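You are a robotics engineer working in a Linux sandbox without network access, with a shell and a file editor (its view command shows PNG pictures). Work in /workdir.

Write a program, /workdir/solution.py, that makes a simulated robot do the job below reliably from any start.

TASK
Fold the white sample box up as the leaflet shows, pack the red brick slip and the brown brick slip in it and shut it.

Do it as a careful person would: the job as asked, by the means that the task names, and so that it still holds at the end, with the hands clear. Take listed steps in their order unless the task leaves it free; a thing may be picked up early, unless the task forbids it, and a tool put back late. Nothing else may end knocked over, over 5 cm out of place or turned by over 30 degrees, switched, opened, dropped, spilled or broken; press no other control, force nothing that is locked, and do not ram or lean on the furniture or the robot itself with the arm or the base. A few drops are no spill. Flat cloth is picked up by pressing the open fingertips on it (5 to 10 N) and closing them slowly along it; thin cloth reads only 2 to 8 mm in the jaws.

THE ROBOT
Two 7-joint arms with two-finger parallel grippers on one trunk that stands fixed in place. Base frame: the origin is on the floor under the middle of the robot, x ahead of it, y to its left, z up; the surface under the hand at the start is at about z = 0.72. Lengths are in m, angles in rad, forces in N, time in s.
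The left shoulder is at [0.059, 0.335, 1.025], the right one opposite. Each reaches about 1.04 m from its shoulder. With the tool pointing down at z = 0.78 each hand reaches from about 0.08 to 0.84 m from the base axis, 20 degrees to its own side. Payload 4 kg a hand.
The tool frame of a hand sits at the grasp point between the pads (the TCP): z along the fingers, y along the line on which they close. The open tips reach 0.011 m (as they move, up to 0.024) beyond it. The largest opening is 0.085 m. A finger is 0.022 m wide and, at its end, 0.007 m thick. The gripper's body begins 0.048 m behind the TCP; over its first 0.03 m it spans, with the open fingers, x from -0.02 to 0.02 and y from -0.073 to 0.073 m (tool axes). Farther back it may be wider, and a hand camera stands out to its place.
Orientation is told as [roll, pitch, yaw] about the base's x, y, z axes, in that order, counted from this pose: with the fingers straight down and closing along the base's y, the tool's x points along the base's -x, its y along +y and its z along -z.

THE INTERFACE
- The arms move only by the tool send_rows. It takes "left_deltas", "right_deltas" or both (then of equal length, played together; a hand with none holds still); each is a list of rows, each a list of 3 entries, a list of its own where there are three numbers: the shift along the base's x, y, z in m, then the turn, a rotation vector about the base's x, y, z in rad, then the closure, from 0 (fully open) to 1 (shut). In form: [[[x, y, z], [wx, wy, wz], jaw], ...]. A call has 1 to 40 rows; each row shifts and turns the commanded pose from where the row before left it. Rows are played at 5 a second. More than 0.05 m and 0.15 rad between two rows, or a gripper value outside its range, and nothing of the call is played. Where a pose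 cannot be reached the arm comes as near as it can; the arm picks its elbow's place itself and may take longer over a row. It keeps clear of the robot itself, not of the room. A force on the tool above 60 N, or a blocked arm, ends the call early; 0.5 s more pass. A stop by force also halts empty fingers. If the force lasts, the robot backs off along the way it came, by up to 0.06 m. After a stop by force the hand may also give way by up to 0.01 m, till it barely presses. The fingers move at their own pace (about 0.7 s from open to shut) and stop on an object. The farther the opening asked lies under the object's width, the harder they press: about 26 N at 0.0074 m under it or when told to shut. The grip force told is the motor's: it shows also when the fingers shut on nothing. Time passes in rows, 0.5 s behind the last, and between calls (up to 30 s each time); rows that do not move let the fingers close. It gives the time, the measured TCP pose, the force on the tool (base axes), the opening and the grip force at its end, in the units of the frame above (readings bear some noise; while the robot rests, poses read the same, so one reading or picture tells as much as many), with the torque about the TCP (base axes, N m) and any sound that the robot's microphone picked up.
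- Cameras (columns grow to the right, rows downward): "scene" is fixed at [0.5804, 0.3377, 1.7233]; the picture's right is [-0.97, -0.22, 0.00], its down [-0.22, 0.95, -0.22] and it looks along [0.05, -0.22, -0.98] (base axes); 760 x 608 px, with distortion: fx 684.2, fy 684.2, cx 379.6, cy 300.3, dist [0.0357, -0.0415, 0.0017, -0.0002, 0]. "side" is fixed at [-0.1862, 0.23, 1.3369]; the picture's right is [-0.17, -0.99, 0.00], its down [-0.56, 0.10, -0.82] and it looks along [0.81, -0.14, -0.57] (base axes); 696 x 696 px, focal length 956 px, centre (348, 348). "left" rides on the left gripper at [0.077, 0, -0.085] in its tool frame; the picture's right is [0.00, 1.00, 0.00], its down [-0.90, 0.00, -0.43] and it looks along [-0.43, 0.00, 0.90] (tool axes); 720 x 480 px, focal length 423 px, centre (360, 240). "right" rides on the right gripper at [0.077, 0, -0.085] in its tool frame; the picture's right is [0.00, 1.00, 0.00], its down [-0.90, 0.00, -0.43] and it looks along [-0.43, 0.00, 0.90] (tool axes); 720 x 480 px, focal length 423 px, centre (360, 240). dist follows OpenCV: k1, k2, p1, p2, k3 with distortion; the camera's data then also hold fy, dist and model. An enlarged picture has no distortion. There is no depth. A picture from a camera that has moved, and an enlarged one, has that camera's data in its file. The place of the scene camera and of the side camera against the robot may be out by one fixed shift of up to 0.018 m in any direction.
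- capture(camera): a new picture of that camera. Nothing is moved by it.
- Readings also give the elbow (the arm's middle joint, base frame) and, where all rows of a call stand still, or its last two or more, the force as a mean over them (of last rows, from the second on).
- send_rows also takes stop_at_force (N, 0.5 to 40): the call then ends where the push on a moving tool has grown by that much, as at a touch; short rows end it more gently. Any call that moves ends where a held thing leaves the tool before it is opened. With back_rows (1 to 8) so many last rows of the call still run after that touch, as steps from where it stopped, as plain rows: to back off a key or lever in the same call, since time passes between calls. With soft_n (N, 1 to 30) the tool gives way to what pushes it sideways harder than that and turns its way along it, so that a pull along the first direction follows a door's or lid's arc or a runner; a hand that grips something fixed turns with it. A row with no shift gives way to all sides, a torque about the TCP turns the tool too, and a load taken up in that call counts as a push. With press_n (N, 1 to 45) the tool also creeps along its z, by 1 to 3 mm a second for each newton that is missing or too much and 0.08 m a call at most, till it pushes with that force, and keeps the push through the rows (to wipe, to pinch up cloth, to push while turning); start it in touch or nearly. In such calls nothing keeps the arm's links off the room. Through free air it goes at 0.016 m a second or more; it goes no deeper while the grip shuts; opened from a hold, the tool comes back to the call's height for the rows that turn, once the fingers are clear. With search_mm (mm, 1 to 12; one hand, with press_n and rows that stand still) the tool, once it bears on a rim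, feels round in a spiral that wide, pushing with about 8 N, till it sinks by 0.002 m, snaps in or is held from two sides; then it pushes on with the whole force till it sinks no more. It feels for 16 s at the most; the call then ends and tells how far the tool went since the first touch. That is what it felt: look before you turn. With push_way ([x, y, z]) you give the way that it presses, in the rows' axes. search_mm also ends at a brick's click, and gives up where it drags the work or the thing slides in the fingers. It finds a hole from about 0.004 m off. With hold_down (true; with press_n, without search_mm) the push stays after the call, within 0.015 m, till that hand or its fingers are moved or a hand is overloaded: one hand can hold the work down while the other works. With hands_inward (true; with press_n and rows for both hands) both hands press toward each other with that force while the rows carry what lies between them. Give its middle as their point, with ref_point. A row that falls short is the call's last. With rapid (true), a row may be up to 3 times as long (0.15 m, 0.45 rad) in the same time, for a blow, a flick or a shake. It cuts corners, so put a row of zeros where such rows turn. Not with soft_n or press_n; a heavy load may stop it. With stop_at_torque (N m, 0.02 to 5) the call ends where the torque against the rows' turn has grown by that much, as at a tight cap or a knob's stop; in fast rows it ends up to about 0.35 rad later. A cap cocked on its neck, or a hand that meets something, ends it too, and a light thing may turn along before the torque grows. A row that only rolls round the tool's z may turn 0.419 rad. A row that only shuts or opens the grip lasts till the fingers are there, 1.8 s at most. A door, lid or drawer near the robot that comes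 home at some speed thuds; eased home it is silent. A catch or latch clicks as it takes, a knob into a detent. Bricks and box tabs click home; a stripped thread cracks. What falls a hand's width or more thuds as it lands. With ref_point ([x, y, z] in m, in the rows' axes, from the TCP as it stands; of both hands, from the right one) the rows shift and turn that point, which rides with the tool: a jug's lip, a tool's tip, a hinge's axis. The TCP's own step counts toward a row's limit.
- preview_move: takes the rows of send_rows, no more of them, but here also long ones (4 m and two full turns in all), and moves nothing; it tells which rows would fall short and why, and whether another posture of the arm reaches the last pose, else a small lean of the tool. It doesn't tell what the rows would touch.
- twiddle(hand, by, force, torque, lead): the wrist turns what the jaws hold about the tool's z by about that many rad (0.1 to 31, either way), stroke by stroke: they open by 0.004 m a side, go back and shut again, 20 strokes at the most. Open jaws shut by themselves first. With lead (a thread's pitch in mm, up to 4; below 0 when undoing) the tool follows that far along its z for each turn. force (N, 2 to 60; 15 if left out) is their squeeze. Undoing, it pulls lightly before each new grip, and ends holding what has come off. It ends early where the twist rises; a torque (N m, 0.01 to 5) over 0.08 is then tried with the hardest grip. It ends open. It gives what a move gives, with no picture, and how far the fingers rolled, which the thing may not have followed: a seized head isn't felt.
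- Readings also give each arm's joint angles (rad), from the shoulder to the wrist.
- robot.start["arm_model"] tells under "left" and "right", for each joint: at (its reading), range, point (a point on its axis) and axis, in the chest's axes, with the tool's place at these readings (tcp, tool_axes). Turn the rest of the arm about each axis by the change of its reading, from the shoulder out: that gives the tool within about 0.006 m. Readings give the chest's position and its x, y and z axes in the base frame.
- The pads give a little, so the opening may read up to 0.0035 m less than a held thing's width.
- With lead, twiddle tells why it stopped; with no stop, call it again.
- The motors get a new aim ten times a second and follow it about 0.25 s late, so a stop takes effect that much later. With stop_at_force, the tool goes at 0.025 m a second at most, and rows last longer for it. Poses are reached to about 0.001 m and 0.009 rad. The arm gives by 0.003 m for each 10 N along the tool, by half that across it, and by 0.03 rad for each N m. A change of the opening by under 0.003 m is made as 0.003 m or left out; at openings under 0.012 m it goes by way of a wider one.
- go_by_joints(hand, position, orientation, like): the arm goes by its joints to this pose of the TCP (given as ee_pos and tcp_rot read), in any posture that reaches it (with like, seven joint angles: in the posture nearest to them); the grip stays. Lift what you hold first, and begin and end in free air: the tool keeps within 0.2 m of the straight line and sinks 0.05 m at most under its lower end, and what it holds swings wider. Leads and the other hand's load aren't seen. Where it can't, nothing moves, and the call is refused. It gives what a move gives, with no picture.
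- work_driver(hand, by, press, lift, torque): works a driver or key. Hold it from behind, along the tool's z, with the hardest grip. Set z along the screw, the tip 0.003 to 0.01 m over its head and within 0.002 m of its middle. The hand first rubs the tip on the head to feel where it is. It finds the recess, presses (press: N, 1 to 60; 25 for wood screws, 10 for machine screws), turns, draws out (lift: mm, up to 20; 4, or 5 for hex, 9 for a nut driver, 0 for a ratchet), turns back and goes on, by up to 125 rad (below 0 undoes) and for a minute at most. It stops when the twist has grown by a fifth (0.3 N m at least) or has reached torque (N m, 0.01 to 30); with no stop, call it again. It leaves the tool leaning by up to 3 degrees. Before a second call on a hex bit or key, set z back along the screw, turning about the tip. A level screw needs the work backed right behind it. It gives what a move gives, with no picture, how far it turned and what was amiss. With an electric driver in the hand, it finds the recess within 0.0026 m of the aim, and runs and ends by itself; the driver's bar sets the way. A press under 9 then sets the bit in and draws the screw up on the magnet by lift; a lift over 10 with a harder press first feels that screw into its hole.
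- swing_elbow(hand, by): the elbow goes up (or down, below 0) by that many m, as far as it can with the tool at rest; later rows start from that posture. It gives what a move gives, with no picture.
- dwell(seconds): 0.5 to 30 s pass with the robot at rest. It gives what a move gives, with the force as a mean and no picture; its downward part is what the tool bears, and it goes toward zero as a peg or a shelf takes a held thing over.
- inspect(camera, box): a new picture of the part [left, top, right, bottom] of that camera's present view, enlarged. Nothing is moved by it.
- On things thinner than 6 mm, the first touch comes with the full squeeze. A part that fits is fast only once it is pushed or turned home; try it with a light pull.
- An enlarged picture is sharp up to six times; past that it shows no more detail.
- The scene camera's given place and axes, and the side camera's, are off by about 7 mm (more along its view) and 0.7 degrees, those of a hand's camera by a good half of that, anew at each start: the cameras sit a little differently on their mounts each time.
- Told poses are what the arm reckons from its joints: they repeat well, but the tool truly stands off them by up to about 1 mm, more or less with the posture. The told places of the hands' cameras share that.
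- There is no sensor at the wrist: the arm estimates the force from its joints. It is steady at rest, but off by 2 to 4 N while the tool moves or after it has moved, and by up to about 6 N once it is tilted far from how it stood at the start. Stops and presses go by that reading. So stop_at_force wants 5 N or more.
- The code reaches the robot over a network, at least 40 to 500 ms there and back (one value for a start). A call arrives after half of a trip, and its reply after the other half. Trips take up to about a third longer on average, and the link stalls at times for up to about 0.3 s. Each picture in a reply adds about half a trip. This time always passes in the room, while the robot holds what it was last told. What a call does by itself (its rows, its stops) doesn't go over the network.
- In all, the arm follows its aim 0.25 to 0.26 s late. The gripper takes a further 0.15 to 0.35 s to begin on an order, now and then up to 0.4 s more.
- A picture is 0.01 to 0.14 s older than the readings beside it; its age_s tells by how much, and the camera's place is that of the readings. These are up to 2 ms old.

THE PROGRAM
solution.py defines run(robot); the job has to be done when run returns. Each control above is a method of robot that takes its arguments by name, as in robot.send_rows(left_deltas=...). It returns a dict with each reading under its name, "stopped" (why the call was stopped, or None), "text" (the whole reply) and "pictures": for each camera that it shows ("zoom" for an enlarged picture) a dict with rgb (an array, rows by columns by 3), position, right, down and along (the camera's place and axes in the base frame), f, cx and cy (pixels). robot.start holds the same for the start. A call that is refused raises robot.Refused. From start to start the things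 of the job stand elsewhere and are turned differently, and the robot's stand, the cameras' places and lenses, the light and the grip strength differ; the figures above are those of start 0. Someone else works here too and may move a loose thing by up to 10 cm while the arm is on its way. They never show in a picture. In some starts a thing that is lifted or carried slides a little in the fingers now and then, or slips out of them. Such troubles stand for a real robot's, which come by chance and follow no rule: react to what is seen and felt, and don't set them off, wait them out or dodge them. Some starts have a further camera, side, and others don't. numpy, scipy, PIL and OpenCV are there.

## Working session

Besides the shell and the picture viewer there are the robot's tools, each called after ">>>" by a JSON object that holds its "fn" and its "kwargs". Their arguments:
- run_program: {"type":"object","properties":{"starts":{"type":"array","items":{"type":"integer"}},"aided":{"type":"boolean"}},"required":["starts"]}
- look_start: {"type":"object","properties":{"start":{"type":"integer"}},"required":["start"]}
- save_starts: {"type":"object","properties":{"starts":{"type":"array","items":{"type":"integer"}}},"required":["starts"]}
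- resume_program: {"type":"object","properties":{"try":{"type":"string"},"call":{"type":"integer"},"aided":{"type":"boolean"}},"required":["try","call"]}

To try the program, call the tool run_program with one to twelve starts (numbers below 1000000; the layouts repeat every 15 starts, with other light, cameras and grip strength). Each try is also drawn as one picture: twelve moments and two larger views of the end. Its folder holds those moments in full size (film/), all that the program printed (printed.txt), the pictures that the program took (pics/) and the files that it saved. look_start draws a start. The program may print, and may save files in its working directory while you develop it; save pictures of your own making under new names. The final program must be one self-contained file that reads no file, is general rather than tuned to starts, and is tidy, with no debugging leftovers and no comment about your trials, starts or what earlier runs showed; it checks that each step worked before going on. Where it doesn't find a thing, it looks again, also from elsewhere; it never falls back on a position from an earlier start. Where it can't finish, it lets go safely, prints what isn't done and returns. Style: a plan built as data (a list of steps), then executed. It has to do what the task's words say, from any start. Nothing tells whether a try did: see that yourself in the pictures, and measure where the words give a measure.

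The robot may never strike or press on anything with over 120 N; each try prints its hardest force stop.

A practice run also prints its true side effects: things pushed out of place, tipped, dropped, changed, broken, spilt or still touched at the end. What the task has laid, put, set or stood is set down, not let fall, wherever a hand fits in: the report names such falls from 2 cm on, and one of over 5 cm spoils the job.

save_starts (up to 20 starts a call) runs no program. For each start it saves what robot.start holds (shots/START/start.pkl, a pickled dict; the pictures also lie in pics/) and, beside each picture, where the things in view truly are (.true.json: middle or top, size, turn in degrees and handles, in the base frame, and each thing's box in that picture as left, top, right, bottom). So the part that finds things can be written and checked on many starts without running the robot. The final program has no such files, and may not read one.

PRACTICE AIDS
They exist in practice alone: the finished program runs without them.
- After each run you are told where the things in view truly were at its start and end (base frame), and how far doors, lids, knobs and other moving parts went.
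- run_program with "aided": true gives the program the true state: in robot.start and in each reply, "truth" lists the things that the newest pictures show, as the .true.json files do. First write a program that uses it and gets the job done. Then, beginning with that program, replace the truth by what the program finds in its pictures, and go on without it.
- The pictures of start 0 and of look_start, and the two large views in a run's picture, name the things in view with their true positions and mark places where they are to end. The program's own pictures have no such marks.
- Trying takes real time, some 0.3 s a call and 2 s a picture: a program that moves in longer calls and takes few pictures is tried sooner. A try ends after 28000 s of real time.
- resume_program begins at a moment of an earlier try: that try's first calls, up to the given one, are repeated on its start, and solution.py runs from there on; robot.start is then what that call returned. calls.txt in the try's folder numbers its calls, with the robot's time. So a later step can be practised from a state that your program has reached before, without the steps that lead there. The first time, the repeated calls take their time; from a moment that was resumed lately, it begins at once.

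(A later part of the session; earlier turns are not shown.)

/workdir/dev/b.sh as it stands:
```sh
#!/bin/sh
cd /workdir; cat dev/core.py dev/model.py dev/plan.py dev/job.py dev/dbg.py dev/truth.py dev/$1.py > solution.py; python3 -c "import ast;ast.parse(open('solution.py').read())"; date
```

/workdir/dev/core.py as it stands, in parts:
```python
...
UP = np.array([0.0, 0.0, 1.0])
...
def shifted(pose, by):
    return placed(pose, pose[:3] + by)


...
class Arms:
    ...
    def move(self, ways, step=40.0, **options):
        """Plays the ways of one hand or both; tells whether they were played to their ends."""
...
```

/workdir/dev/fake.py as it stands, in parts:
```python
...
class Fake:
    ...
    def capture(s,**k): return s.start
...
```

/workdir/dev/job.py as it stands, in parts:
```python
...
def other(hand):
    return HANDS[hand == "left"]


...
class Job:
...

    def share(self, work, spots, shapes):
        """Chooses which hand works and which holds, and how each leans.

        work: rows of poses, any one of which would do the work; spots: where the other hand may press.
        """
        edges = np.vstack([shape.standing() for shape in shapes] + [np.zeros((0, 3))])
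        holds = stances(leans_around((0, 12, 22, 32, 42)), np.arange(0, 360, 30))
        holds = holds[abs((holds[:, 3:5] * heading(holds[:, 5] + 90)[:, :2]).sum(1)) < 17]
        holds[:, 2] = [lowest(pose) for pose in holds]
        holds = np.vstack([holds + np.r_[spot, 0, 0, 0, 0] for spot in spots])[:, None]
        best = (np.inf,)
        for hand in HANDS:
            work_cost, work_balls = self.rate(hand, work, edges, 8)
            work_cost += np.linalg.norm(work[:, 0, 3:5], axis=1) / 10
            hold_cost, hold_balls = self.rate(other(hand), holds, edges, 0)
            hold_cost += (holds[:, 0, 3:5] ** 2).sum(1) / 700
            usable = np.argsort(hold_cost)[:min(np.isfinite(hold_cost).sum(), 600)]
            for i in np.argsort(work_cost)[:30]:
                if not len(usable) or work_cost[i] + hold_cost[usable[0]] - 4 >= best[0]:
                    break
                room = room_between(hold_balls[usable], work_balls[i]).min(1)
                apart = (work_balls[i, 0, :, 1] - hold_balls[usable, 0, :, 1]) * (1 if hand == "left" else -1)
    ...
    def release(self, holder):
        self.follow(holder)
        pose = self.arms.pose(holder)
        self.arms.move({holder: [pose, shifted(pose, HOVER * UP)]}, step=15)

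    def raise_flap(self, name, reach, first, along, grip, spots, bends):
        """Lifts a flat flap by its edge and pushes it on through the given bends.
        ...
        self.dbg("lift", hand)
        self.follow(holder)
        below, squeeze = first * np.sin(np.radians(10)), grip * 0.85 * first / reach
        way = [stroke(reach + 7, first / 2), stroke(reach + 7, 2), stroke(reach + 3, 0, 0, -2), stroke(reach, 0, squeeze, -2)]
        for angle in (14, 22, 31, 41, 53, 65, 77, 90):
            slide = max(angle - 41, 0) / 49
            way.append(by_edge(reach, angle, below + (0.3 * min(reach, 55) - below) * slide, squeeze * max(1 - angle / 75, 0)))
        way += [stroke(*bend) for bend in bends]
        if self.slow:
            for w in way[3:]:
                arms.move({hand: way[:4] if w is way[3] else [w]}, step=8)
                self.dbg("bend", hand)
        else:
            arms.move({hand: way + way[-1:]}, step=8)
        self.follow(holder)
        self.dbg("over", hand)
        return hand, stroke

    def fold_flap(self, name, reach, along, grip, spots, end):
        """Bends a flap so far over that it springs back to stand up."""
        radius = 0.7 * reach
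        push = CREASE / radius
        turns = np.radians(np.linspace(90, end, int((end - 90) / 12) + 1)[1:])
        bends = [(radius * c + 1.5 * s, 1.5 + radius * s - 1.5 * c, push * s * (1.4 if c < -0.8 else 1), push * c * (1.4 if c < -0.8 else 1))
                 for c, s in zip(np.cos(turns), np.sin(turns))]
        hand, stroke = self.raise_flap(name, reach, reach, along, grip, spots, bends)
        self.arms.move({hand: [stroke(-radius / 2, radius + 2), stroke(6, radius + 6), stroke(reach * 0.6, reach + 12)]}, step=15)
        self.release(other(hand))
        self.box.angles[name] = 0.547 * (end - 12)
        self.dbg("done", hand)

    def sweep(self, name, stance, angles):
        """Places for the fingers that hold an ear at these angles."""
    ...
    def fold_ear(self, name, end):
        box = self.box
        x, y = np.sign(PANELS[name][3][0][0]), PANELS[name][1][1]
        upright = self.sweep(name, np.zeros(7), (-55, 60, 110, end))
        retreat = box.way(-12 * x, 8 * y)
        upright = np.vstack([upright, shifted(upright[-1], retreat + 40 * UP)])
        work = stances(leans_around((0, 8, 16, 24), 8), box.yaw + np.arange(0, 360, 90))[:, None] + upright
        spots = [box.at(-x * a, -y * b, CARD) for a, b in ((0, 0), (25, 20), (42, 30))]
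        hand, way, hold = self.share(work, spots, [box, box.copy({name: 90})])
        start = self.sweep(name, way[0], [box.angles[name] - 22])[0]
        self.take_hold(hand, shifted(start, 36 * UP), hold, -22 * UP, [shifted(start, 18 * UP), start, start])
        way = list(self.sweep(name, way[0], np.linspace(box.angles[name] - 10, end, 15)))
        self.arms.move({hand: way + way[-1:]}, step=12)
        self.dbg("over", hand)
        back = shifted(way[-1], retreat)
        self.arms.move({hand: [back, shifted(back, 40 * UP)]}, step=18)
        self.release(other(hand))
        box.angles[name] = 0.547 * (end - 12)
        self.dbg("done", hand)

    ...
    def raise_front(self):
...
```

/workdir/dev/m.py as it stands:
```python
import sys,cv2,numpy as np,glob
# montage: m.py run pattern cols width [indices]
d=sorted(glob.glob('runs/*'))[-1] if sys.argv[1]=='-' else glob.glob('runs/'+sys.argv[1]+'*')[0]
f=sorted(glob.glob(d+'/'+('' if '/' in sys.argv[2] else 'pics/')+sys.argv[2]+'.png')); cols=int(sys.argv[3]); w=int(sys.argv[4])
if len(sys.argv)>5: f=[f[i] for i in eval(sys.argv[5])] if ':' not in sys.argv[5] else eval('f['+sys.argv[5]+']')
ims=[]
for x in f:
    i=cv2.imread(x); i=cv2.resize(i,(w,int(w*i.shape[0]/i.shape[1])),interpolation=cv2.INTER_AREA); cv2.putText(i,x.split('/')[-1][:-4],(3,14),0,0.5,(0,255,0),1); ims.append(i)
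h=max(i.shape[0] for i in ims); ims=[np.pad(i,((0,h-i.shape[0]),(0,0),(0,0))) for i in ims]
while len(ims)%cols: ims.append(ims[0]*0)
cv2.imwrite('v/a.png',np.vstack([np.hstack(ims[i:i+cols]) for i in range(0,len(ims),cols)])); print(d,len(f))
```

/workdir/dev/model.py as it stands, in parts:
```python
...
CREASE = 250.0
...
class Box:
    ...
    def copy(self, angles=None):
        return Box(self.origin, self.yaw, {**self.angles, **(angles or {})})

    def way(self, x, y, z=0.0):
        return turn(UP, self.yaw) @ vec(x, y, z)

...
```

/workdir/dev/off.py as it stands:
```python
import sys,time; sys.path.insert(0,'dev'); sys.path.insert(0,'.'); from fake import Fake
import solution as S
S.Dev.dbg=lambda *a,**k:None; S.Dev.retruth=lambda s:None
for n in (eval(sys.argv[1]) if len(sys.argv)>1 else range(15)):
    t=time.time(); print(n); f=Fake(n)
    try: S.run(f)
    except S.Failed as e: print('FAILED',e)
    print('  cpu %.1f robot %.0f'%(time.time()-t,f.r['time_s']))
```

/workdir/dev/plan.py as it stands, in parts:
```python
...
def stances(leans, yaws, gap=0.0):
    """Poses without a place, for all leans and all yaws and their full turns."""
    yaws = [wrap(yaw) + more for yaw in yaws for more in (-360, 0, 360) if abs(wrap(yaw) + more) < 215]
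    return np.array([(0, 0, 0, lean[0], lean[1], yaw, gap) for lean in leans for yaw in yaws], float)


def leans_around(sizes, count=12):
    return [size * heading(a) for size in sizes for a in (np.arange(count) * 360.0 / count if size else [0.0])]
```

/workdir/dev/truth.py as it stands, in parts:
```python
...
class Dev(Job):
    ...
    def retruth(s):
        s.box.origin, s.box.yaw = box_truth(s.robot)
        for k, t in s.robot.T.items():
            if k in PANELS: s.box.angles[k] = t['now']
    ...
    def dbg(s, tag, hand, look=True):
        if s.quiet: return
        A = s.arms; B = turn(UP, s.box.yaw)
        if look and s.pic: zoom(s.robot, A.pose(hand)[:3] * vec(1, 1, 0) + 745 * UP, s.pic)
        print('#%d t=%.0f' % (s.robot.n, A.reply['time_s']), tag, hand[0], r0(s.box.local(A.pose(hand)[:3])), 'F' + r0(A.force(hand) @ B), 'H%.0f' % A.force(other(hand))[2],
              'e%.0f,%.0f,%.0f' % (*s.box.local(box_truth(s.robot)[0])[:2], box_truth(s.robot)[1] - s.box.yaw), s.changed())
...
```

>>> {"fn": "run_program", "kwargs": {"starts": [0], "aided": true}}

```text
start 0: the program ran to its end; ended at 98 s after 50 calls; force stops 0; side effects: none; picture: runs/033_start0/film.png
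truly, at the start (base frame, m): white sample box middle [0.588, 0.101, 0.721], turned -33.0 degrees; red brick slip middle [0.321, 0.01, 0.73], turned -124.0 degrees; white sample box inside top [0.589, 0.103, 0.723], turned -33.0 degrees; brown brick slip middle [0.49, -0.16, 0.73], turned 125.0 degrees; white sample box inner wall middle [0.512, -0.016, 0.721], turned to 0.0 degrees (shut 90.0, open 0.0); white sample box wall top middle [0.525, 0.003, 0.721], turned to 0.0 degrees (shut 90.0, open 0.0); white sample box right front ear middle [0.621, -0.033, 0.721], turned to 0.0 degrees (shut 90.0, open 0.0); white sample box front wall middle [0.537, 0.022, 0.721], turned to -0.0 degrees (shut 90.0, open 0.0); white sample box left front ear middle [0.452, 0.076, 0.721], turned to 0.0 degrees (shut 90.0, open 0.0); white sample box right side middle [0.673, 0.046, 0.721], turned to 0.0 degrees (shut 90.0, open 0.0); white sample box left back ear middle [0.554, 0.234, 0.721], turned to 0.0 degrees (shut 90.0, open 0.0); white sample box left side middle [0.503, 0.156, 0.721], turned to 0.0 degrees (shut 90.0, open 0.0); white sample box left lid wing middle [0.612, 0.306, 0.721], turned to 0.0 degrees (shut 90.0, open 0.0); white sample box back wall middle [0.639, 0.18, 0.721], turned to -0.0 degrees (shut 90.0, open 0.0); leaflet middle [0.879, -0.05, 0.853], turned -144.0 degrees; white sample box lid middle [0.687, 0.254, 0.721], turned to 0.0 degrees (shut 90.0, open 0.0)
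truly, at the end (base frame, m): white sample box middle [0.586, 0.101, 0.721], turned -33.0 degrees; red brick slip middle [0.321, 0.01, 0.73], turned -124.0 degrees; white sample box inside top [0.587, 0.103, 0.723], turned -33.0 degrees; brown brick slip middle [0.49, -0.16, 0.73], turned 125.0 degrees; white sample box right front ear middle [0.598, 0.0, 0.747], turned to 72.6 degrees (shut 90.0, open 0.0); white sample box left back ear middle [0.566, 0.203, 0.75], turned to 82.3 degrees (shut 90.0, open 0.0); white sample box right side middle [0.659, 0.053, 0.74], turned to 70.6 degrees (shut 90.0, open 0.0); white sample box front wall middle [0.534, 0.023, 0.722], turned to 0.0 degrees (shut 90.0, open 0.0); white sample box left side middle [0.509, 0.152, 0.738], turned to 58.4 degrees (shut 90.0, open 0.0); white sample box back wall middle [0.638, 0.18, 0.721], turned to -0.0 degrees (shut 90.0, open 0.0); white sample box wall top middle [0.522, 0.004, 0.722], turned to -0.0 degrees (shut 90.0, open 0.0); white sample box right back ear middle [0.684, 0.127, 0.747], turned to 77.7 degrees (shut 90.0, open 0.0); white sample box inner wall middle [0.509, -0.015, 0.722], turned to -0.0 degrees (shut 90.0, open 0.0); white sample box left front ear middle [0.484, 0.077, 0.75], turned to 75.0 degrees (shut 90.0, open 0.0); white sample box left lid wing middle [0.611, 0.306, 0.722], turned to -0.0 degrees (shut 90.0, open 0.0); white sample box lid middle [0.686, 0.254, 0.722], turned to 0.0 degrees (shut 90.0, open 0.0)
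truly, parts that move: white sample box inner wall turns from 90 (shut) to 0 (open) degrees: 0 at the start, 0 to 0 on the way, -0 at the end; white sample box wall top turns from 90 (shut) to 0 (open) degrees: 0 at the start, 0 to 0 on the way, -0 at the end; white sample box right front ear turns from 90 (shut) to 0 (open) degrees: 0 at the start, -27.3 to 143.1 on the way, 72.6 at the end; white sample box front wall turns from 90 (shut) to 0 (open) degrees: -0 at the start, -0 to -0 on the way, 0 at the end; white sample box left front ear turns from 90 (shut) to 0 (open) degrees: 0 at the start, -24 to 148 on the way, 75 at the end; white sample box right side turns from 90 (shut) to 0 (open) degrees: 0 at the start, 0 to 147 on the way, 70.6 at the end; white sample box left back ear turns from 90 (shut) to 0 (open) degrees: 0 at the start, -24 to 159.6 on the way, 82.3 at the end; white sample box left side turns from 90 (shut) to 0 (open) degrees: 0 at the start, 0 to 145.9 on the way, 58.4 at the end
  share left [-140.0, 0.0, 2.0] [10.6, 18.2, -33.0, 0.0] hold [25.0, -0.0, 9.9] [-0.0, -32.0, -60.0, 0.0] room 33.8
#4 t=12 edge [-79.3, 0.0] l [-130,1,2] F[-16,-1,2] H34 e1,-0,0 
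#6 t=14 lift l [-111,2,25] F[0,-1,1] H34 e2,-1,0 ls=8
#8 t=20 over l [-66,0,20] F[-9,1,22] H34 e1,-1,0 lbe=-24 lfe=-24 ls=146
#11 t=23 done l [-114,0,54] F[-1,0,1] H0 e1,-1,0 lbe=-10 lfe=-10 ls=74
  share right [140.0, -0.0, 2.0] [-9.0, -15.6, 147.0, 0.0] hold [-25.0, 0.0, 9.9] [0.0, 32.0, 120.0, 0.0] room 28.9
#15 t=34 edge [83.0, 0.0] r [134,-1,2] F[23,-2,4] H40 e1,-0,0 
#17 t=36 lift r [127,-1,23] F[22,0,6] H40 e1,1,0 rs=32
#19 t=42 over r [70,1,20] F[6,-4,24] H39 e1,0,0 rbe=-27 rfe=-27 rs=147
#22 t=46 done r [118,1,55] F[1,1,1] H0 e1,0,0 rbe=-13 rfe=-13 rs=76
  share left [120.4, 66.1, 11.0] [0.0, 8.0, 57.0, 0.0] hold [-42.0, -30.0, 4.5] [-6.0, -10.4, 150.0, 0.0] room 39.9
#26 t=57 over l [64,50,13] F[-2,0,0] H21 e0,-1,0 rbe=153 rs=71
#29 t=60 done l [52,58,52] F[-2,-1,-2] H1 e0,-1,0 rbe=78 rs=70
  share right [123.4, -66.8, 11.0] [0.0, 0.0, 147.0, 0.0] hold [-42.0, 30.0, 5.7] [6.0, 10.4, 30.0, 0.0] room 38.1
#33 t=68 over r [58,-59,11] F[0,-3,2] H19 e-0,-0,0 rfe=143 rs=75
#36 t=71 done r [47,-67,51] F[0,0,0] H-0 e-0,-0,0 rfe=73 rs=71
  share right [-121.6, -65.9, 11.0] [0.0, 0.0, 147.0, 0.0] hold [42.0, 30.0, 7.9] [11.0, 19.1, 30.0, 0.0] room 45.1
#40 t=80 over r [-58,-60,11] F[1,-2,3] H19 e1,-1,0 lfe=148 ls=73
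#43 t=84 done r [-46,-67,51] F[2,-1,0] H1 e1,-1,0 lfe=75 ls=69
  share left [-124.3, 66.7, 11.0] [0.0, 0.0, 57.0, 0.0] hold [42.0, -30.0, 5.7] [-6.0, -10.4, 30.0, 0.0] room 45.4
#47 t=95 over l [-64,52,12] F[0,1,-0] H23 e0,1,0 lbe=160 ls=67
#50 t=98 done l [-52,59,51] F[-3,0,-1] H0 e0,-1,0 lbe=82 ls=58
```

```bash
cd /workdir; python3 dev/m.py - '*zoom' 6 260 "[2,3,6,7,9,11,12,13,15]"
```

```text
runs/033_start0 9
```

View /workdir/v/a.png

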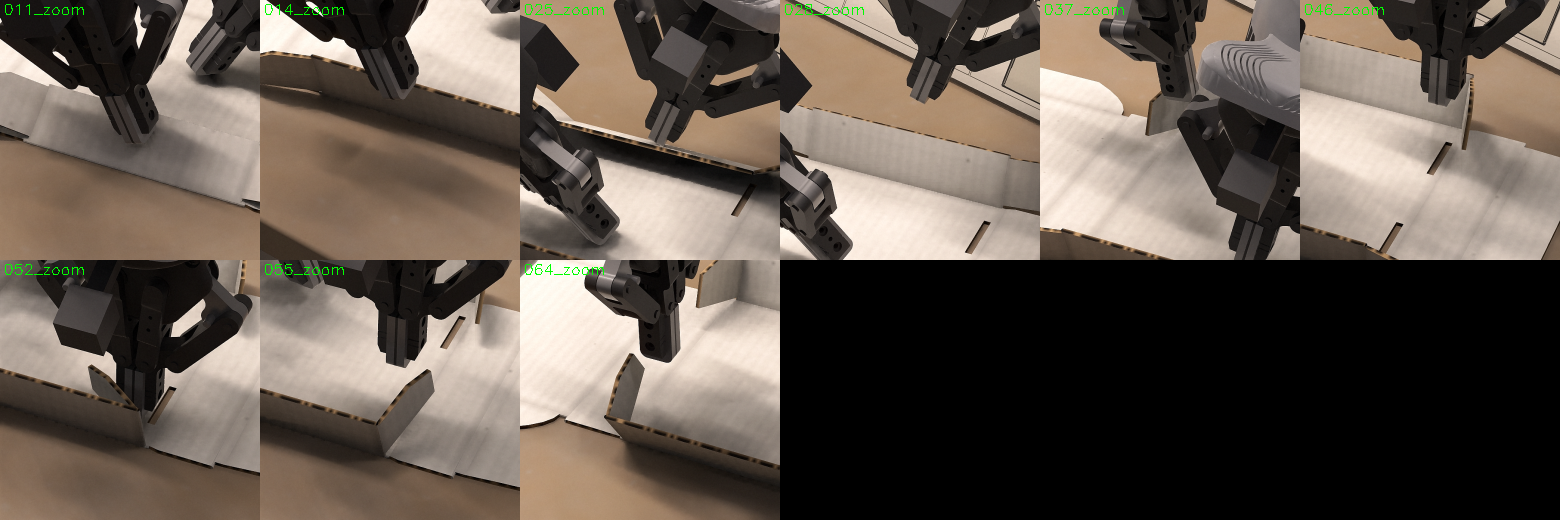

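```bash
cd /workdir; grep -nE "(ls|rs|left side|right side)[=: ]+(8[0-9]|9[0-9]|1[4-7][0-9])" runs/0[01]*/printed.txt runs/02[0-4]*/printed.txt | cut -c1-230 | sed 's/runs.//; s/_start0.printed.txt//' | grep -E "(ls|rs)=(8[0-9]|9[0-9]|1[4-7][0-9])" | awk -F: '{c[$1]++; if(c[$1]<=7) print}' | head -50
```

```text
(no output)
```

```bash
cd /workdir; for r in 006 007 008 009 010 011 012 013 014 015 016 017 018 019 020; do f=runs/${r}_start0/printed.txt; echo "== $r: $(grep -oE "(left|right|l|r)[ _]?(side|s)['\"]?[=: ]+-?[0-9.]+" $f | sed 's/left side/L/;s/right side/R/' | uniq | tr '\n' ' ' | cut -c1-300)"; done; head -c 600 runs/012_start0/printed.txt
```

```text
== 006: 
== 007: 
== 008: L': 0.7 L': 2.7 L': 6.0 
== 009: R': 1.5 L': 3.9 R': 1.5 L': 3.9 R': 1.5 L': 3.9 R': 1.5 L': 4.0 R': 1.5 L': 4.0 R': 1.5 L': 4.0 R': 1.5 L': 4.0 R': 1.5 L': 4.0 R': 1.5 L': 4.0 R': 1.5 L': 4.0 R': 1.5 L': 4.0 R': 1.5 L': 4.0 R': 1.5 L': 4.0 R': 1.5 L': 4.0 
== 010: 
== 011: 
== 012: 
== 013: R': 2.3 R': 5.3 L': 1.2 R': 8.8 L': 2.1 R': 13.5 L': 3.2 R': 18.1 L': 4.0 L': 0.9 
== 014: L': 5.4 L': 13.4 L': 26.4 L': 40.3 L': 53.6 L': 23.5 L': 23.4 
== 015: L': 23.5 L': 76.3 L': 36.3 L': 90.8 L': 20.5 L': 105.0 L': 39.4 L': 112.7 L': 56.0 L': 121.9 L': 60.8 L': 132.4 L': 66.6 
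== 016: L': 139.9 L': 74.0 L': 144.9 L': 79.7 L': 150.0 L': 86.2 L': 160.7 L': 91.0 
== 017: 
== 018: rs=6 rs=137 rs=71 
== 019: ls=2 ls=1 
== 020: 
{'stopped': None, 'text': 'every row is in reach', 'every row is in reach': '', 'truth': [{'name': 'white sample box', 'centre': [0.588, 0.101, 0.721], 'size': [0.163, 0.148, 0.003], 'yaw': -33.0, 'tilt': 0, 'foot_top_z': [0.72, 0.723]}, {'name': 'red brick slip', 'centre': [0.321, 0.01, 0.73], 'size': [0.092, 0.05, 0.02], 'yaw': -124.0, 'tilt': 0, 'foot_top_z': [0.72, 0.74]}, {'name': 'white sample box inside', 'top': [0.589, 0.103, 0.723], 'size': [0.136, 0.111], 'yaw': -33.0}, {'name': 'brown brick slip', 'centre': [0.49, -0.16, 0.73], 'size': [0.092, 0.05, 0.02], 'yaw': 125.0, 'tilt': 0, '
```

```bash
cd /workdir; cat runs/016_start0/printed.txt | cut -c1-330 | head -30; grep -h "L': \|left side" runs/015_start0/printed.txt | cut -c1-260 | head -30; ls runs/016_start0 runs/016_start0/pics | head -30
```

```text
-52 l tip [-59.7, 0.5, 17.0] cmd [-52.0, -0.0, 16.0] F [-15.1, -0.2, 7.3]
-52 53.4 {'left side': 139.9, 'left front ear': -9.6, 'left back ear': -9.6} [0.0, 0.0, 1.0]
rel 56.4 {'left side': 74.0, 'left front ear': -0.9, 'left back ear': -1.0} [0.0, 0.0, 1.0]
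-50 l tip [-58.2, 0.1, 15.2] cmd [-50.0, 0.0, 9.0] F [-20.8, -1.4, 17.0]
-50 59.6 {'left side': 144.9, 'left front ear': -21.2, 'left back ear': -21.2} [0.8, 0.5, 1.0]
rel 62.9 {'left side': 79.7, 'left front ear': -10.0, 'left back ear': -10.0} [0.8, 0.5, 1.0]
SHORT left [0.187, 0.808, -0.258, 1.765, 0.358, 0.449, 1.477]
-50 l tip [-56.9, 0.4, 13.4] cmd [-56.9, 0.4, 13.4] F [-21.4, -1.8, 25.8]
-50 66.4 {'left side': 150.0, 'left front ear': -37.4, 'left back ear': -37.4} [0.8, 0.5, 1.0]
SHORT left [0.148, 0.733, -0.253, 1.943, 0.382, 0.323, 1.473]
rel 69.6 {'left side': 86.2, 'left front ear': -35.3, 'left back ear': -35.3} [0.8, 0.5, 1.0]
SHORT left [0.199, 0.815, -0.241, 1.761, 0.34, 0.435, 1.492]
-50 l tip [-53.8, 1.5, 10.3] cmd [-53.8, 1.5, 10.3] F [-15.6, 0.7, 24.8]
-50 73.1 {'left side': 160.7, 'left front ear': -78.1, 'left back ear': -78.1} [0.8, 0.5, 1.0]
SHORT left [0.161, 0.73, -0.239, 1.95, 0.363, 0.323, 1.485]
rel 76.6 {'left side': 91.0, 'left front ear': -39.6, 'left back ear': -39.7} [0.8, 0.5, 1.0]
a 24.7 {'left side': 23.5} [0.0, 0.0, 1.0]
b 27.8 {'left side': 76.3} [1.7, 1.1, 1.0]
rel 29.0 {'left side': 36.3} [1.7, 1.1, 1.0]
-80 31.3 {'left side': 90.8} [1.7, 1.1, 1.0]
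rel 32.7 {'left side': 20.5} [1.7, 1.1, 1.0]
-72 35.2 {'left side': 105.0} [4.8, 1.8, 1.0]
rel 36.8 {'left side': 39.4} [4.8, 1.8, 1.0]
-66 39.5 {'left side': 112.7} [4.8, 1.8, 1.0]
rel 41.1 {'left side': 56.0} [4.8, 1.8, 1.0]
-60 43.7 {'left side': 121.9} [4.8, 1.8, 1.0]
rel 45.4 {'left side': 60.8} [4.8, 1.8, 1.0]
-54 48.4 {'left side': 132.4} [4.8, 1.8, 1.0]
rel 50.3 {'left side': 66.6} [4.8, 1.8, 1.0]
wait 50.3 {'left side': 66.6} [4.8, 1.8, 1.0]
runs/016_start0:
calls.txt
film
film.png
pics
printed.txt
solution.py

runs/016_start0/pics:
055_side.json
055_side.png
057_side.json
057_side.png
060_side.json
060_side.png
062_side.json
062_side.png
065_side.json
065_side.png
067_side.json
067_side.png
070_side.json
070_side.png
072_side.json
072_side.png
073_zoom.json
073_zoom.png
076_side.json
076_side.png
077_zoom.json
```

```bash
cd /workdir; python3 - <<'E'
s=open('/workdir/dev/job.py').read()
i=s.index("    def fold_flap("); j=s.index("        self.release(other(hand))\n        self.box.angles[name] = 0.547")
s=s[:i]+'''    def fold_flap(self, name, reach, along, grip, spots, end, stiffest=CREASE):
        """Bends a flap so far over that it springs back to stand up."""
        radius = 0.74 * reach

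        def bend(angle, share=1.0):
            c, s = np.cos(np.radians(angle)), np.sin(np.radians(angle))
            push = share * np.interp(angle, (132, 148), (CREASE, stiffest)) / radius
            return radius * c + 1.5 * s, 1.5 + radius * s - 1.5 * c, push * s, push * c

        bends = [bend(angle) for angle in np.linspace(90, end, int((end - 90) / 9) + 1)[1:]]
        hand, stroke = self.raise_flap(name, reach, reach, along, grip, spots, bends)
        back = [stroke(*bend(angle, 0)) for angle in np.linspace(end - 15, 70, 7)]
        self.arms.move({hand: back + [stroke(reach * 0.6, reach + 12)]}, step=8)
'''+s[j:]
i=s.index("        upright = self.sweep(name, np.zeros(7)"); j=s.index("        work = stances(leans_around((0, 8, 16, 24)")
s=s[:i]+'''        upright = self.sweep(name, np.zeros(7), (-55, 60, 110, end))
'''+s[j:]
i=s.index("        back = shifted(way[-1], retreat)"); j=s.index("        self.release(other(hand))\n        box.angles[name] = 0.547")
s=s[:i]+'''        back = list(self.sweep(name, way[0], np.linspace(end - 20, 60, 6)))
        self.arms.move({hand: back + [shifted(back[-1], 40 * UP)]}, step=12)
'''+s[j:]
open('/workdir/dev/job.py','w').write(s)
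E
cat > dev/e2.py <<'E'
def run(robot):
    J = Dev(robot); J.pic = 80
    for name, k, end in (('left side', -1, 156), ('right side', 1, 162)):
        J.fold_flap(name, 39.5, (0, 0), 21, [(-k * x, 0) for x in (0, 25)], end, 900)
    J.retruth()
    for name, end in (('right back ear', 166), ('right front ear', 160), ('left front ear', 160), ('left back ear', 166)):
        J.fold_ear(name, end); J.retruth()
E
dev/b.sh e2; python3 dev/off.py "[0]" | tail -1
```

```text
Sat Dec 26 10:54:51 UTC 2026
  cpu 2.7 robot 98
```

>>> {"fn": "run_program", "kwargs": {"starts": [0], "aided": true}}

```text
start 0: the program ran to its end; ended at 106 s after 50 calls; force stops 0; side effects: none; picture: runs/034_start0/film.png
truly, at the start (base frame, m): white sample box middle [0.588, 0.101, 0.721], turned -33.0 degrees; red brick slip middle [0.321, 0.01, 0.73], turned -124.0 degrees; white sample box inside top [0.589, 0.103, 0.723], turned -33.0 degrees; brown brick slip middle [0.49, -0.16, 0.73], turned 125.0 degrees; white sample box inner wall middle [0.512, -0.016, 0.721], turned to 0.0 degrees (shut 90.0, open 0.0); white sample box wall top middle [0.525, 0.003, 0.721], turned to 0.0 degrees (shut 90.0, open 0.0); white sample box right front ear middle [0.621, -0.033, 0.721], turned to 0.0 degrees (shut 90.0, open 0.0); white sample box front wall middle [0.537, 0.022, 0.721], turned to -0.0 degrees (shut 90.0, open 0.0); white sample box left front ear middle [0.452, 0.076, 0.721], turned to 0.0 degrees (shut 90.0, open 0.0); white sample box right side middle [0.673, 0.046, 0.721], turned to 0.0 degrees (shut 90.0, open 0.0); white sample box left back ear middle [0.554, 0.234, 0.721], turned to 0.0 degrees (shut 90.0, open 0.0); white sample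 box left side middle [0.503, 0.156, 0.721], turned to 0.0 degrees (shut 90.0, open 0.0); white sample box left lid wing middle [0.612, 0.306, 0.721], turned to 0.0 degrees (shut 90.0, open 0.0); white sample box back wall middle [0.639, 0.18, 0.721], turned to -0.0 degrees (shut 90.0, open 0.0); leaflet middle [0.879, -0.05, 0.853], turned -144.0 degrees; white sample box lid middle [0.687, 0.254, 0.721], turned to 0.0 degrees (shut 90.0, open 0.0)
truly, at the end (base frame, m): white sample box middle [0.594, 0.107, 0.722], turned -28.0 degrees; red brick slip middle [0.321, 0.01, 0.73], turned -124.0 degrees; white sample box inside top [0.594, 0.109, 0.723], turned -28.0 degrees; brown brick slip middle [0.49, -0.16, 0.73], turned 125.0 degrees; white sample box right front ear middle [0.61, 0.006, 0.743], turned to 62.2 degrees (shut 90.0, open 0.0); white sample box left back ear middle [0.567, 0.206, 0.748], turned to 80.7 degrees (shut 90.0, open 0.0); white sample box right side middle [0.667, 0.068, 0.741], turned to 84.4 degrees (shut 90.0, open 0.0); white sample box front wall middle [0.549, 0.025, 0.722], turned to 0.0 degrees (shut 90.0, open 0.0); white sample box wall top middle [0.539, 0.005, 0.722], turned to -0.0 degrees (shut 90.0, open 0.0); white sample box back wall middle [0.638, 0.19, 0.722], turned to -0.0 degrees (shut 90.0, open 0.0); white sample box left lid wing middle [0.6, 0.314, 0.722], turned to 0.0 degrees (shut 90.0, open 0.0); white sample box left front ear middle [0.5, 0.075, 0.749], turned to 85.1 degrees (shut 90.0, open 0.0); white sample box left side middle [0.515, 0.15, 0.739], turned to 65.4 degrees (shut 90.0, open 0.0); white sample box right back ear middle [0.684, 0.145, 0.743], turned to 76.6 degrees (shut 90.0, open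 0.0); white sample box inner wall middle [0.528, -0.015, 0.722], turned to -0.0 degrees (shut 90.0, open 0.0); white sample box lid middle [0.68, 0.268, 0.721], turned to 0.0 degrees (shut 90.0, open 0.0)
truly, parts that move: white sample box inner wall turns from 90 (shut) to 0 (open) degrees: 0 at the start, 0 to 0 on the way, -0 at the end; white sample box wall top turns from 90 (shut) to 0 (open) degrees: 0 at the start, 0 to 0 on the way, -0 at the end; white sample box right front ear turns from 90 (shut) to 0 (open) degrees: 0 at the start, -78.9 to 120.6 on the way, 62.2 at the end; white sample box front wall turns from 90 (shut) to 0 (open) degrees: -0 at the start, -0 to -0 on the way, 0 at the end; white sample box left front ear turns from 90 (shut) to 0 (open) degrees: 0 at the start, -38.5 to 159.7 on the way, 85.1 at the end; white sample box right side turns from 90 (shut) to 0 (open) degrees: 0 at the start, 0 to 161.2 on the way, 84.4 at the end; white sample box left back ear turns from 90 (shut) to 0 (open) degrees: 0 at the start, -38.4 to 157.4 on the way, 80.7 at the end; white sample box left side turns from 90 (shut) to 0 (open) degrees: 0 at the start, 0 to 150.5 on the way, 65.4 at the end
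  share left [-140.0, 0.0, 2.0] [10.6, 18.2, -33.0, 0.0] hold [25.0, -0.0, 9.9] [-0.0, -32.0, -60.0, 0.0] room 34.1
#4 t=12 edge [-80.4, 0.0] l [-131,1,2] F[-19,-1,3] H34 e-0,0,0 
#6 t=14 lift l [-113,3,24] F[-1,0,1] H33 e1,1,0 ls=8
#8 t=20 over l [-66,1,18] F[-14,1,26] H33 e-0,1,0 lbe=-38 lfe=-38 ls=150
#11 t=24 done l [-116,1,53] F[-1,0,-1] H1 e0,-0,0 lbe=-29 lfe=-29 ls=79
  share right [140.0, -0.0, 2.0] [-10.6, -18.2, 147.0, 0.0] hold [-25.0, 0.0, 9.9] [0.0, 32.0, 120.0, 0.0] room 32.1
#15 t=35 edge [81.1, 0.0] r [132,-1,2] F[21,-2,5] H38 e-1,1,0 lfe=-28
#17 t=37 lift r [124,-1,23] F[21,0,6] H39 e-2,1,0 ls=78 rs=32
#19 t=44 over r [64,0,14] F[11,2,28] H38 e-1,1,0 rbe=-79 rfe=-79 rs=161
#22 t=50 done r [116,0,53] F[0,0,1] H1 e-1,1,0 rbe=-39 rfe=-39 rs=86
  share left [115.2, 66.8, 11.0] [0.0, 8.0, 57.0, 0.0] hold [-42.0, -30.0, 4.5] [-6.0, -10.4, 150.0, 0.0] room 38.1
#26 t=61 over l [58,50,13] F[-3,0,2] H23 e1,-1,0 rbe=150 rs=81
#29 t=65 done l [73,99,53] F[0,0,1] H-2 e1,-1,0 rbe=77
  share right [116.4, -68.0, 11.0] [0.0, 0.0, 147.0, 0.0] hold [-42.0, 30.0, 5.7] [6.0, 10.4, 30.0, 0.0] room 34.3
#33 t=73 over r [59,-55,11] F[0,1,1] H18 e4,10,5 lbe=-28 lfe=-27 rfe=121 rs=86
#36 t=77 done r [77,-108,51] F[1,0,-1] H-1 e3,5,5 rfe=62 rs=84
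  share right [-119.6, -65.5, 11.0] [0.0, 0.0, 152.0, 0.0] hold [25.0, 20.0, 7.9] [11.0, 19.1, 30.0, 0.0] room 37.2
#40 t=86 over r [-61,-54,11] F[3,-1,1] H19 e1,-1,0 lfe=160
#43 t=91 done r [-77,-104,51] F[1,1,0] H0 e1,-1,0 lfe=85
  share left [-118.8, 66.8, 11.0] [0.0, 0.0, 62.0, 0.0] hold [42.0, -30.0, 5.7] [-6.0, -10.4, 30.0, 0.0] room 42.0
#47 t=102 over l [-61,51,11] F[0,1,-0] H23 e-0,1,0 lbe=157 ls=71
#50 t=106 done l [-77,101,50] F[-1,0,-1] H1 e0,-0,0 lbe=81 ls=65
```

```bash
cd /workdir; python3 - <<'E'
s=open('/workdir/dev/job.py').read()
s=s.replace("""        self.arms.move({hand: way + way[-1:]}, step=12)
""","""        if self.slow:
            self.dbg("start", hand)
            for i in range(0, 15, 2):
                self.arms.move({hand: way[max(i - 1, 0):i + 1]}, step=12)
                self.dbg("sweep", hand)
        self.arms.move({hand: way[-1:] * 2 if self.slow else way + way[-1:]}, step=12)
""")
open('/workdir/dev/job.py','w').write(s)
E
cat > dev/e3.py <<'E'
def run(robot):
    J = Dev(robot); J.pic = 70; J.slow = True
    J.robot.capture(camera='scene'); J.robot.capture(camera='side'); J.retruth()
    J.fold_ear('right front ear', 160); J.retruth()
    J.box.angles['left back ear'] = -28
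    J.fold_ear('left back ear', 166)
E
dev/b.sh e3; sed -n 27,31p runs/034_start0/calls.txt
```

```text
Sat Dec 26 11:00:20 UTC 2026
27 63.6 s send_rows
28 64.8 s send_rows
29 64.9 s inspect
30 67.9 s send_rows
31 69.5 s send_rows
```

>>> {"fn": "resume_program", "kwargs": {"try": "034_start0", "call": 29, "aided": true}}

```text
start 0: the program ran to its end; ended at 105 s after 51 calls; force stops 0; side effects: none; picture: runs/035_start0/film.png
truly, at the start (base frame, m): white sample box middle [0.588, 0.101, 0.721], turned -33.0 degrees; red brick slip middle [0.321, 0.01, 0.73], turned -124.0 degrees; white sample box inside top [0.589, 0.103, 0.723], turned -33.0 degrees; brown brick slip middle [0.49, -0.16, 0.73], turned 125.0 degrees; white sample box inner wall middle [0.512, -0.016, 0.721], turned to 0.0 degrees (shut 90.0, open 0.0); white sample box wall top middle [0.525, 0.003, 0.721], turned to 0.0 degrees (shut 90.0, open 0.0); white sample box right front ear middle [0.621, -0.033, 0.721], turned to 0.0 degrees (shut 90.0, open 0.0); white sample box front wall middle [0.537, 0.022, 0.721], turned to -0.0 degrees (shut 90.0, open 0.0); white sample box left front ear middle [0.452, 0.076, 0.721], turned to 0.0 degrees (shut 90.0, open 0.0); white sample box right side middle [0.673, 0.046, 0.721], turned to 0.0 degrees (shut 90.0, open 0.0); white sample box left back ear middle [0.554, 0.234, 0.721], turned to 0.0 degrees (shut 90.0, open 0.0); white sample box left side middle [0.503, 0.156, 0.721], turned to 0.0 degrees (shut 90.0, open 0.0); white sample box left lid wing middle [0.612, 0.306, 0.721], turned to 0.0 degrees (shut 90.0, open 0.0); white sample box back wall middle [0.639, 0.18, 0.721], turned to -0.0 degrees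 (shut 90.0, open 0.0); leaflet middle [0.879, -0.05, 0.853], turned -144.0 degrees; white sample box lid middle [0.687, 0.254, 0.721], turned to 0.0 degrees (shut 90.0, open 0.0)
truly, at the end (base frame, m): white sample box middle [0.587, 0.102, 0.722], turned -33.0 degrees; red brick slip middle [0.321, 0.01, 0.73], turned -124.0 degrees; white sample box inside top [0.588, 0.103, 0.723], turned -33.0 degrees; brown brick slip middle [0.49, -0.16, 0.73], turned 125.0 degrees; white sample box right front ear middle [0.597, 0.007, 0.744], turned to 83.7 degrees (shut 90.0, open 0.0); white sample box left back ear middle [0.573, 0.197, 0.745], turned to 87.2 degrees (shut 90.0, open 0.0); white sample box right side middle [0.657, 0.055, 0.741], turned to 81.3 degrees (shut 90.0, open 0.0); white sample box front wall middle [0.535, 0.024, 0.722], turned to 0.0 degrees (shut 90.0, open 0.0); white sample box wall top middle [0.523, 0.004, 0.722], turned to -0.0 degrees (shut 90.0, open 0.0); white sample box back wall middle [0.639, 0.18, 0.721], turned to 0.0 degrees (shut 90.0, open 0.0); white sample box left lid wing middle [0.612, 0.307, 0.722], turned to -0.0 degrees (shut 90.0, open 0.0); white sample box left side middle [0.516, 0.149, 0.741], turned to 78.2 degrees (shut 90.0, open 0.0); white sample box right back ear middle [0.681, 0.13, 0.744], turned to 76.6 degrees (shut 90.0, open 0.0); white sample box inner wall middle [0.51, -0.014, 0.722], turned to -0.0 degrees (shut 90.0, open 0.0); white sample box lid middle [0.687, 0.254, 0.722], turned to -0.0 degrees (shut 90.0, open 0.0); white sample box left front ear middle [0.456, 0.078, 0.738], turned to -27.1 degrees (shut 90.0, open 0.0)
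truly, parts that move: white sample box inner wall turns from 90 (shut) to 0 (open) degrees: 0 at the start, 0 to 0 on the way, -0 at the end; white sample box wall top turns from 90 (shut) to 0 (open) degrees: 0 at the start, 0 to 0 on the way, -0 at the end; white sample box right front ear turns from 90 (shut) to 0 (open) degrees: 0 at the start, -78.9 to 155.3 on the way, 83.7 at the end; white sample box front wall turns from 90 (shut) to 0 (open) degrees: -0 at the start, -0 to -0 on the way, 0 at the end; white sample box left front ear turns from 90 (shut) to 0 (open) degrees: 0 at the start, -38.5 to 0 on the way, -27.1 at the end; white sample box right side turns from 90 (shut) to 0 (open) degrees: 0 at the start, 0 to 161.2 on the way, 81.3 at the end; white sample box left back ear turns from 90 (shut) to 0 (open) degrees: 0 at the start, -38.4 to 163.3 on the way, 87.2 at the end; white sample box left side turns from 90 (shut) to 0 (open) degrees: 0 at the start, 0 to 150.5 on the way, 78.2 at the end
  share right [116.4, -68.0, 11.0] [0.0, 0.0, 147.0, 0.0] hold [-42.0, 30.0, 5.7] [6.0, 10.4, 30.0, 0.0] room 34.3
#6 t=70 start r [118,-62,10] F[-1,1,2] H19 e-0,0,0 lbe=-29 lfe=-28 ls=78 rbe=77 rfe=-39 rs=81
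#8 t=72 sweep r [120,-68,10] F[-1,0,2] H18 e-0,0,0 
#10 t=72 sweep r [112,-87,10] F[0,2,0] H19 e-0,0,0 rfe=-30
#12 t=74 sweep r [99,-98,10] F[3,0,-0] H18 e-0,0,0 rfe=0 rs=82
#14 t=75 sweep r [88,-105,10] F[2,0,-0] H18 e-0,0,0 rfe=18 rs=86
#16 t=76 sweep r [71,-102,10] F[3,-1,1] H19 e-0,0,0 rfe=47 rs=91
#18 t=77 sweep r [57,-88,10] F[1,0,0] H19 e-0,0,0 lfe=-27 rfe=84 rs=92
#20 t=78 sweep r [52,-72,11] F[0,-1,1] H18 e-0,0,0 rfe=121 rs=91
#22 t=79 sweep r [60,-55,9] F[0,-1,1] H19 e-0,0,0 rfe=154 rs=84
#24 t=80 over r [60,-54,10] F[0,-1,2] H19 e-0,0,0 rfe=155 rs=82
#27 t=84 done r [76,-104,49] F[0,1,-0] H0 e-0,0,0 rfe=84 rs=81
  share left [-117.9, 67.7, 11.0] [0.0, 0.0, 57.0, 0.0] hold [42.0, -30.0, 5.7] [-6.0, -10.4, 30.0, 0.0] room 43.5
#30 t=91 start l [-121,68,12] F[-1,-1,1] H23 e1,0,0 
#32 t=92 sweep l [-122,74,12] F[-1,-1,0] H23 e1,0,0 
#34 t=93 sweep l [-115,91,12] F[-1,-1,-0] H23 e1,0,0 
#36 t=94 sweep l [-103,102,12] F[-2,0,0] H23 e1,0,0 lbe=-5
#38 t=95 sweep l [-84,104,12] F[-3,0,-0] H23 e1,0,0 lbe=28 ls=84
#40 t=96 sweep l [-66,92,11] F[-2,1,0] H23 e1,0,0 lbe=70 ls=89
#42 t=97 sweep l [-58,79,11] F[-1,2,-0] H23 e1,0,0 lbe=109 ls=86
#44 t=98 sweep l [-54,67,12] F[-1,1,-0] H23 e1,0,0 lbe=130 ls=78
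#46 t=99 sweep l [-61,52,12] F[-1,0,0] H23 e1,0,0 lbe=163
#48 t=100 over l [-61,52,12] F[-1,0,0] H23 e1,0,0 
#51 t=104 done l [-76,101,51] F[-2,0,-1] H1 e1,0,0 lbe=87
```

```bash
cd /workdir; python3 dev/m.py - '*zoom' 6 260 "[1,3,4,5,6,7,12,15,17,19,20,22]"
```

```text
runs/035_start0 12
```

View /workdir/v/a.png

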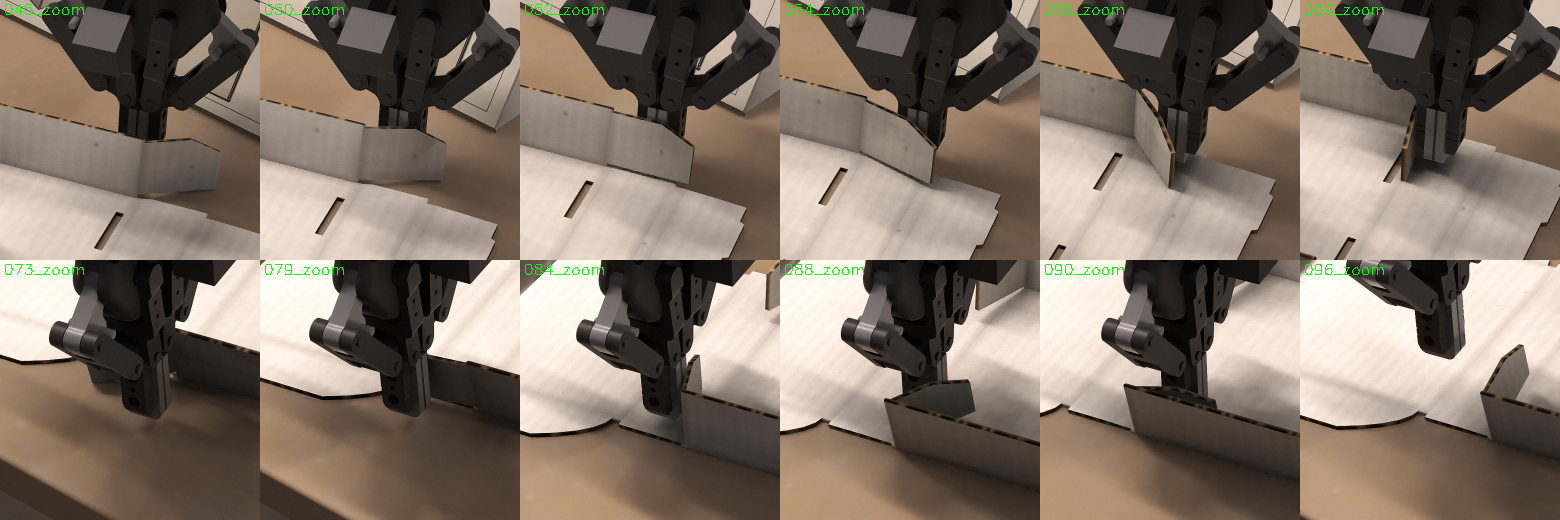

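```bash
cd /workdir; python3 - <<'E'
s=open('/workdir/dev/job.py').read()
s=s.replace("def share(self, work, spots, shapes):","def share(self, work, spots, shapes, lean=(0, 0, 0)):")
s=s.replace("work_cost += np.linalg.norm(work[:, 0, 3:5], axis=1) / 10","work_cost += np.linalg.norm(work[:, 0, 3:5] - lean[:2], axis=1) / 10")
s=s.replace("work = stances(leans_around((0, 8, 16, 24), 8), box.yaw + np.arange(0, 360, 90))[:, None] + upright","""leans = [box.way(x * a, y * b) for a in (-8, 0, 8) for b in (-8, 0, 8, 16, 24)]
        work = stances(leans, (box.yaw, box.yaw + 180))[:, None] + upright""")
s=s.replace("hand, way, hold = self.share(work, spots, [box, box.copy({name: 90})])\n        start","hand, way, hold = self.share(work, spots, [box, box.copy({name: 90})], box.way(0, 16 * y))\n        start")
s=s.replace("hold, -22 * UP,","hold, -38 * UP,").replace("else way + way[-1:]}, step=12)","else way + way[-1:]}, step=9)")
s=s.replace("for a, b in ((0, 0), (25, 20), (42, 30))]","for a, b in ((-15, -10), (0, 0), (25, 20))]")
open('/workdir/dev/job.py','w').write(s)
E
cat > dev/e2.py <<'E'
def run(robot):
    J = Dev(robot); J.pic = 80
    for name, k, end in (('left side', -1, 163), ('right side', 1, 163)):
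        J.fold_flap(name, 39.5, (0, 0), 21, [(-k * x, 0) for x in (0, 25)], end, 950)
    J.retruth()
    for name, end in (('right back ear', 166), ('right front ear', 160), ('left front ear', 160), ('left back ear', 166)):
        J.fold_ear(name, end); J.retruth()
    J.raise_front()
E
dev/b.sh e2; python3 dev/off.py "[0]"; python3 dev/off.py "range(1,15)" | grep -v share | tr '\n' ' '
```

```text
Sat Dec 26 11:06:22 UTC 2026
0
  share left [-140.0, 0.0, 2.0] [10.6, 18.2, -33.0, 0.0] hold [25.0, -0.0, 9.9] [-0.0, -32.0, -60.0, 0.0] room 31.9
  share right [140.0, -0.0, 2.0] [-5.7, -10.6, -33.0, 0.0] hold [-25.0, 0.0, 9.9] [0.0, 32.0, 120.0, 0.0] room 33.1
  share left [116.7, 66.6, 11.0] [6.4, 24.5, 147.0, 0.0] hold [-25.0, -20.0, 5.4] [-0.0, -12.0, -30.0, 0.0] room 36.2
  share right [115.6, -68.2, 11.0] [-8.7, -13.4, -33.0, 0.0] hold [-25.0, 20.0, 5.7] [0.0, 12.0, 120.0, 0.0] room 44.6
  share right [-116.7, -66.6, 11.0] [-8.7, -13.4, -33.0, 0.0] hold [25.0, 20.0, 5.7] [10.4, 6.0, 60.0, 0.0] room 36.4
  share left [-115.6, 68.2, 11.0] [8.7, 13.4, -33.0, 0.0] hold [25.0, -20.0, 5.4] [-6.0, -10.4, -60.0, 0.0] room 36.2
  share right [-0.0, -167.1, 0.4] [-0.5, -0.8, 57.0, 0.0] hold [-0.0, 58.0, 5.7] [10.4, 6.0, 0.0, 0.0] room 40.6
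  cpu 3.3 robot 133
1   travel room 10.8 legs 4   travel room -1.8 legs 4 FAILED the hands find no free way   cpu 5.0 robot 89 2   cpu 3.2 robot 138 3   cpu 4.7 robot 134 4   cpu 3.7 robot 134 5   cpu 3.3 robot 132 6   cpu 3.1 robot 138 7   cpu 3.1 robot 131 8   travel room 0.2 legs 4   cpu 5.2 robot 137 9   cpu 2.8 robot 135 10   travel room 3.5 legs 4   cpu 4.3 robot 135 11   cpu 3.6 robot 138 12   cpu 2.6 robot 134 13   cpu 3.8 robot 135 14   cpu 2.5 robot 137 
```

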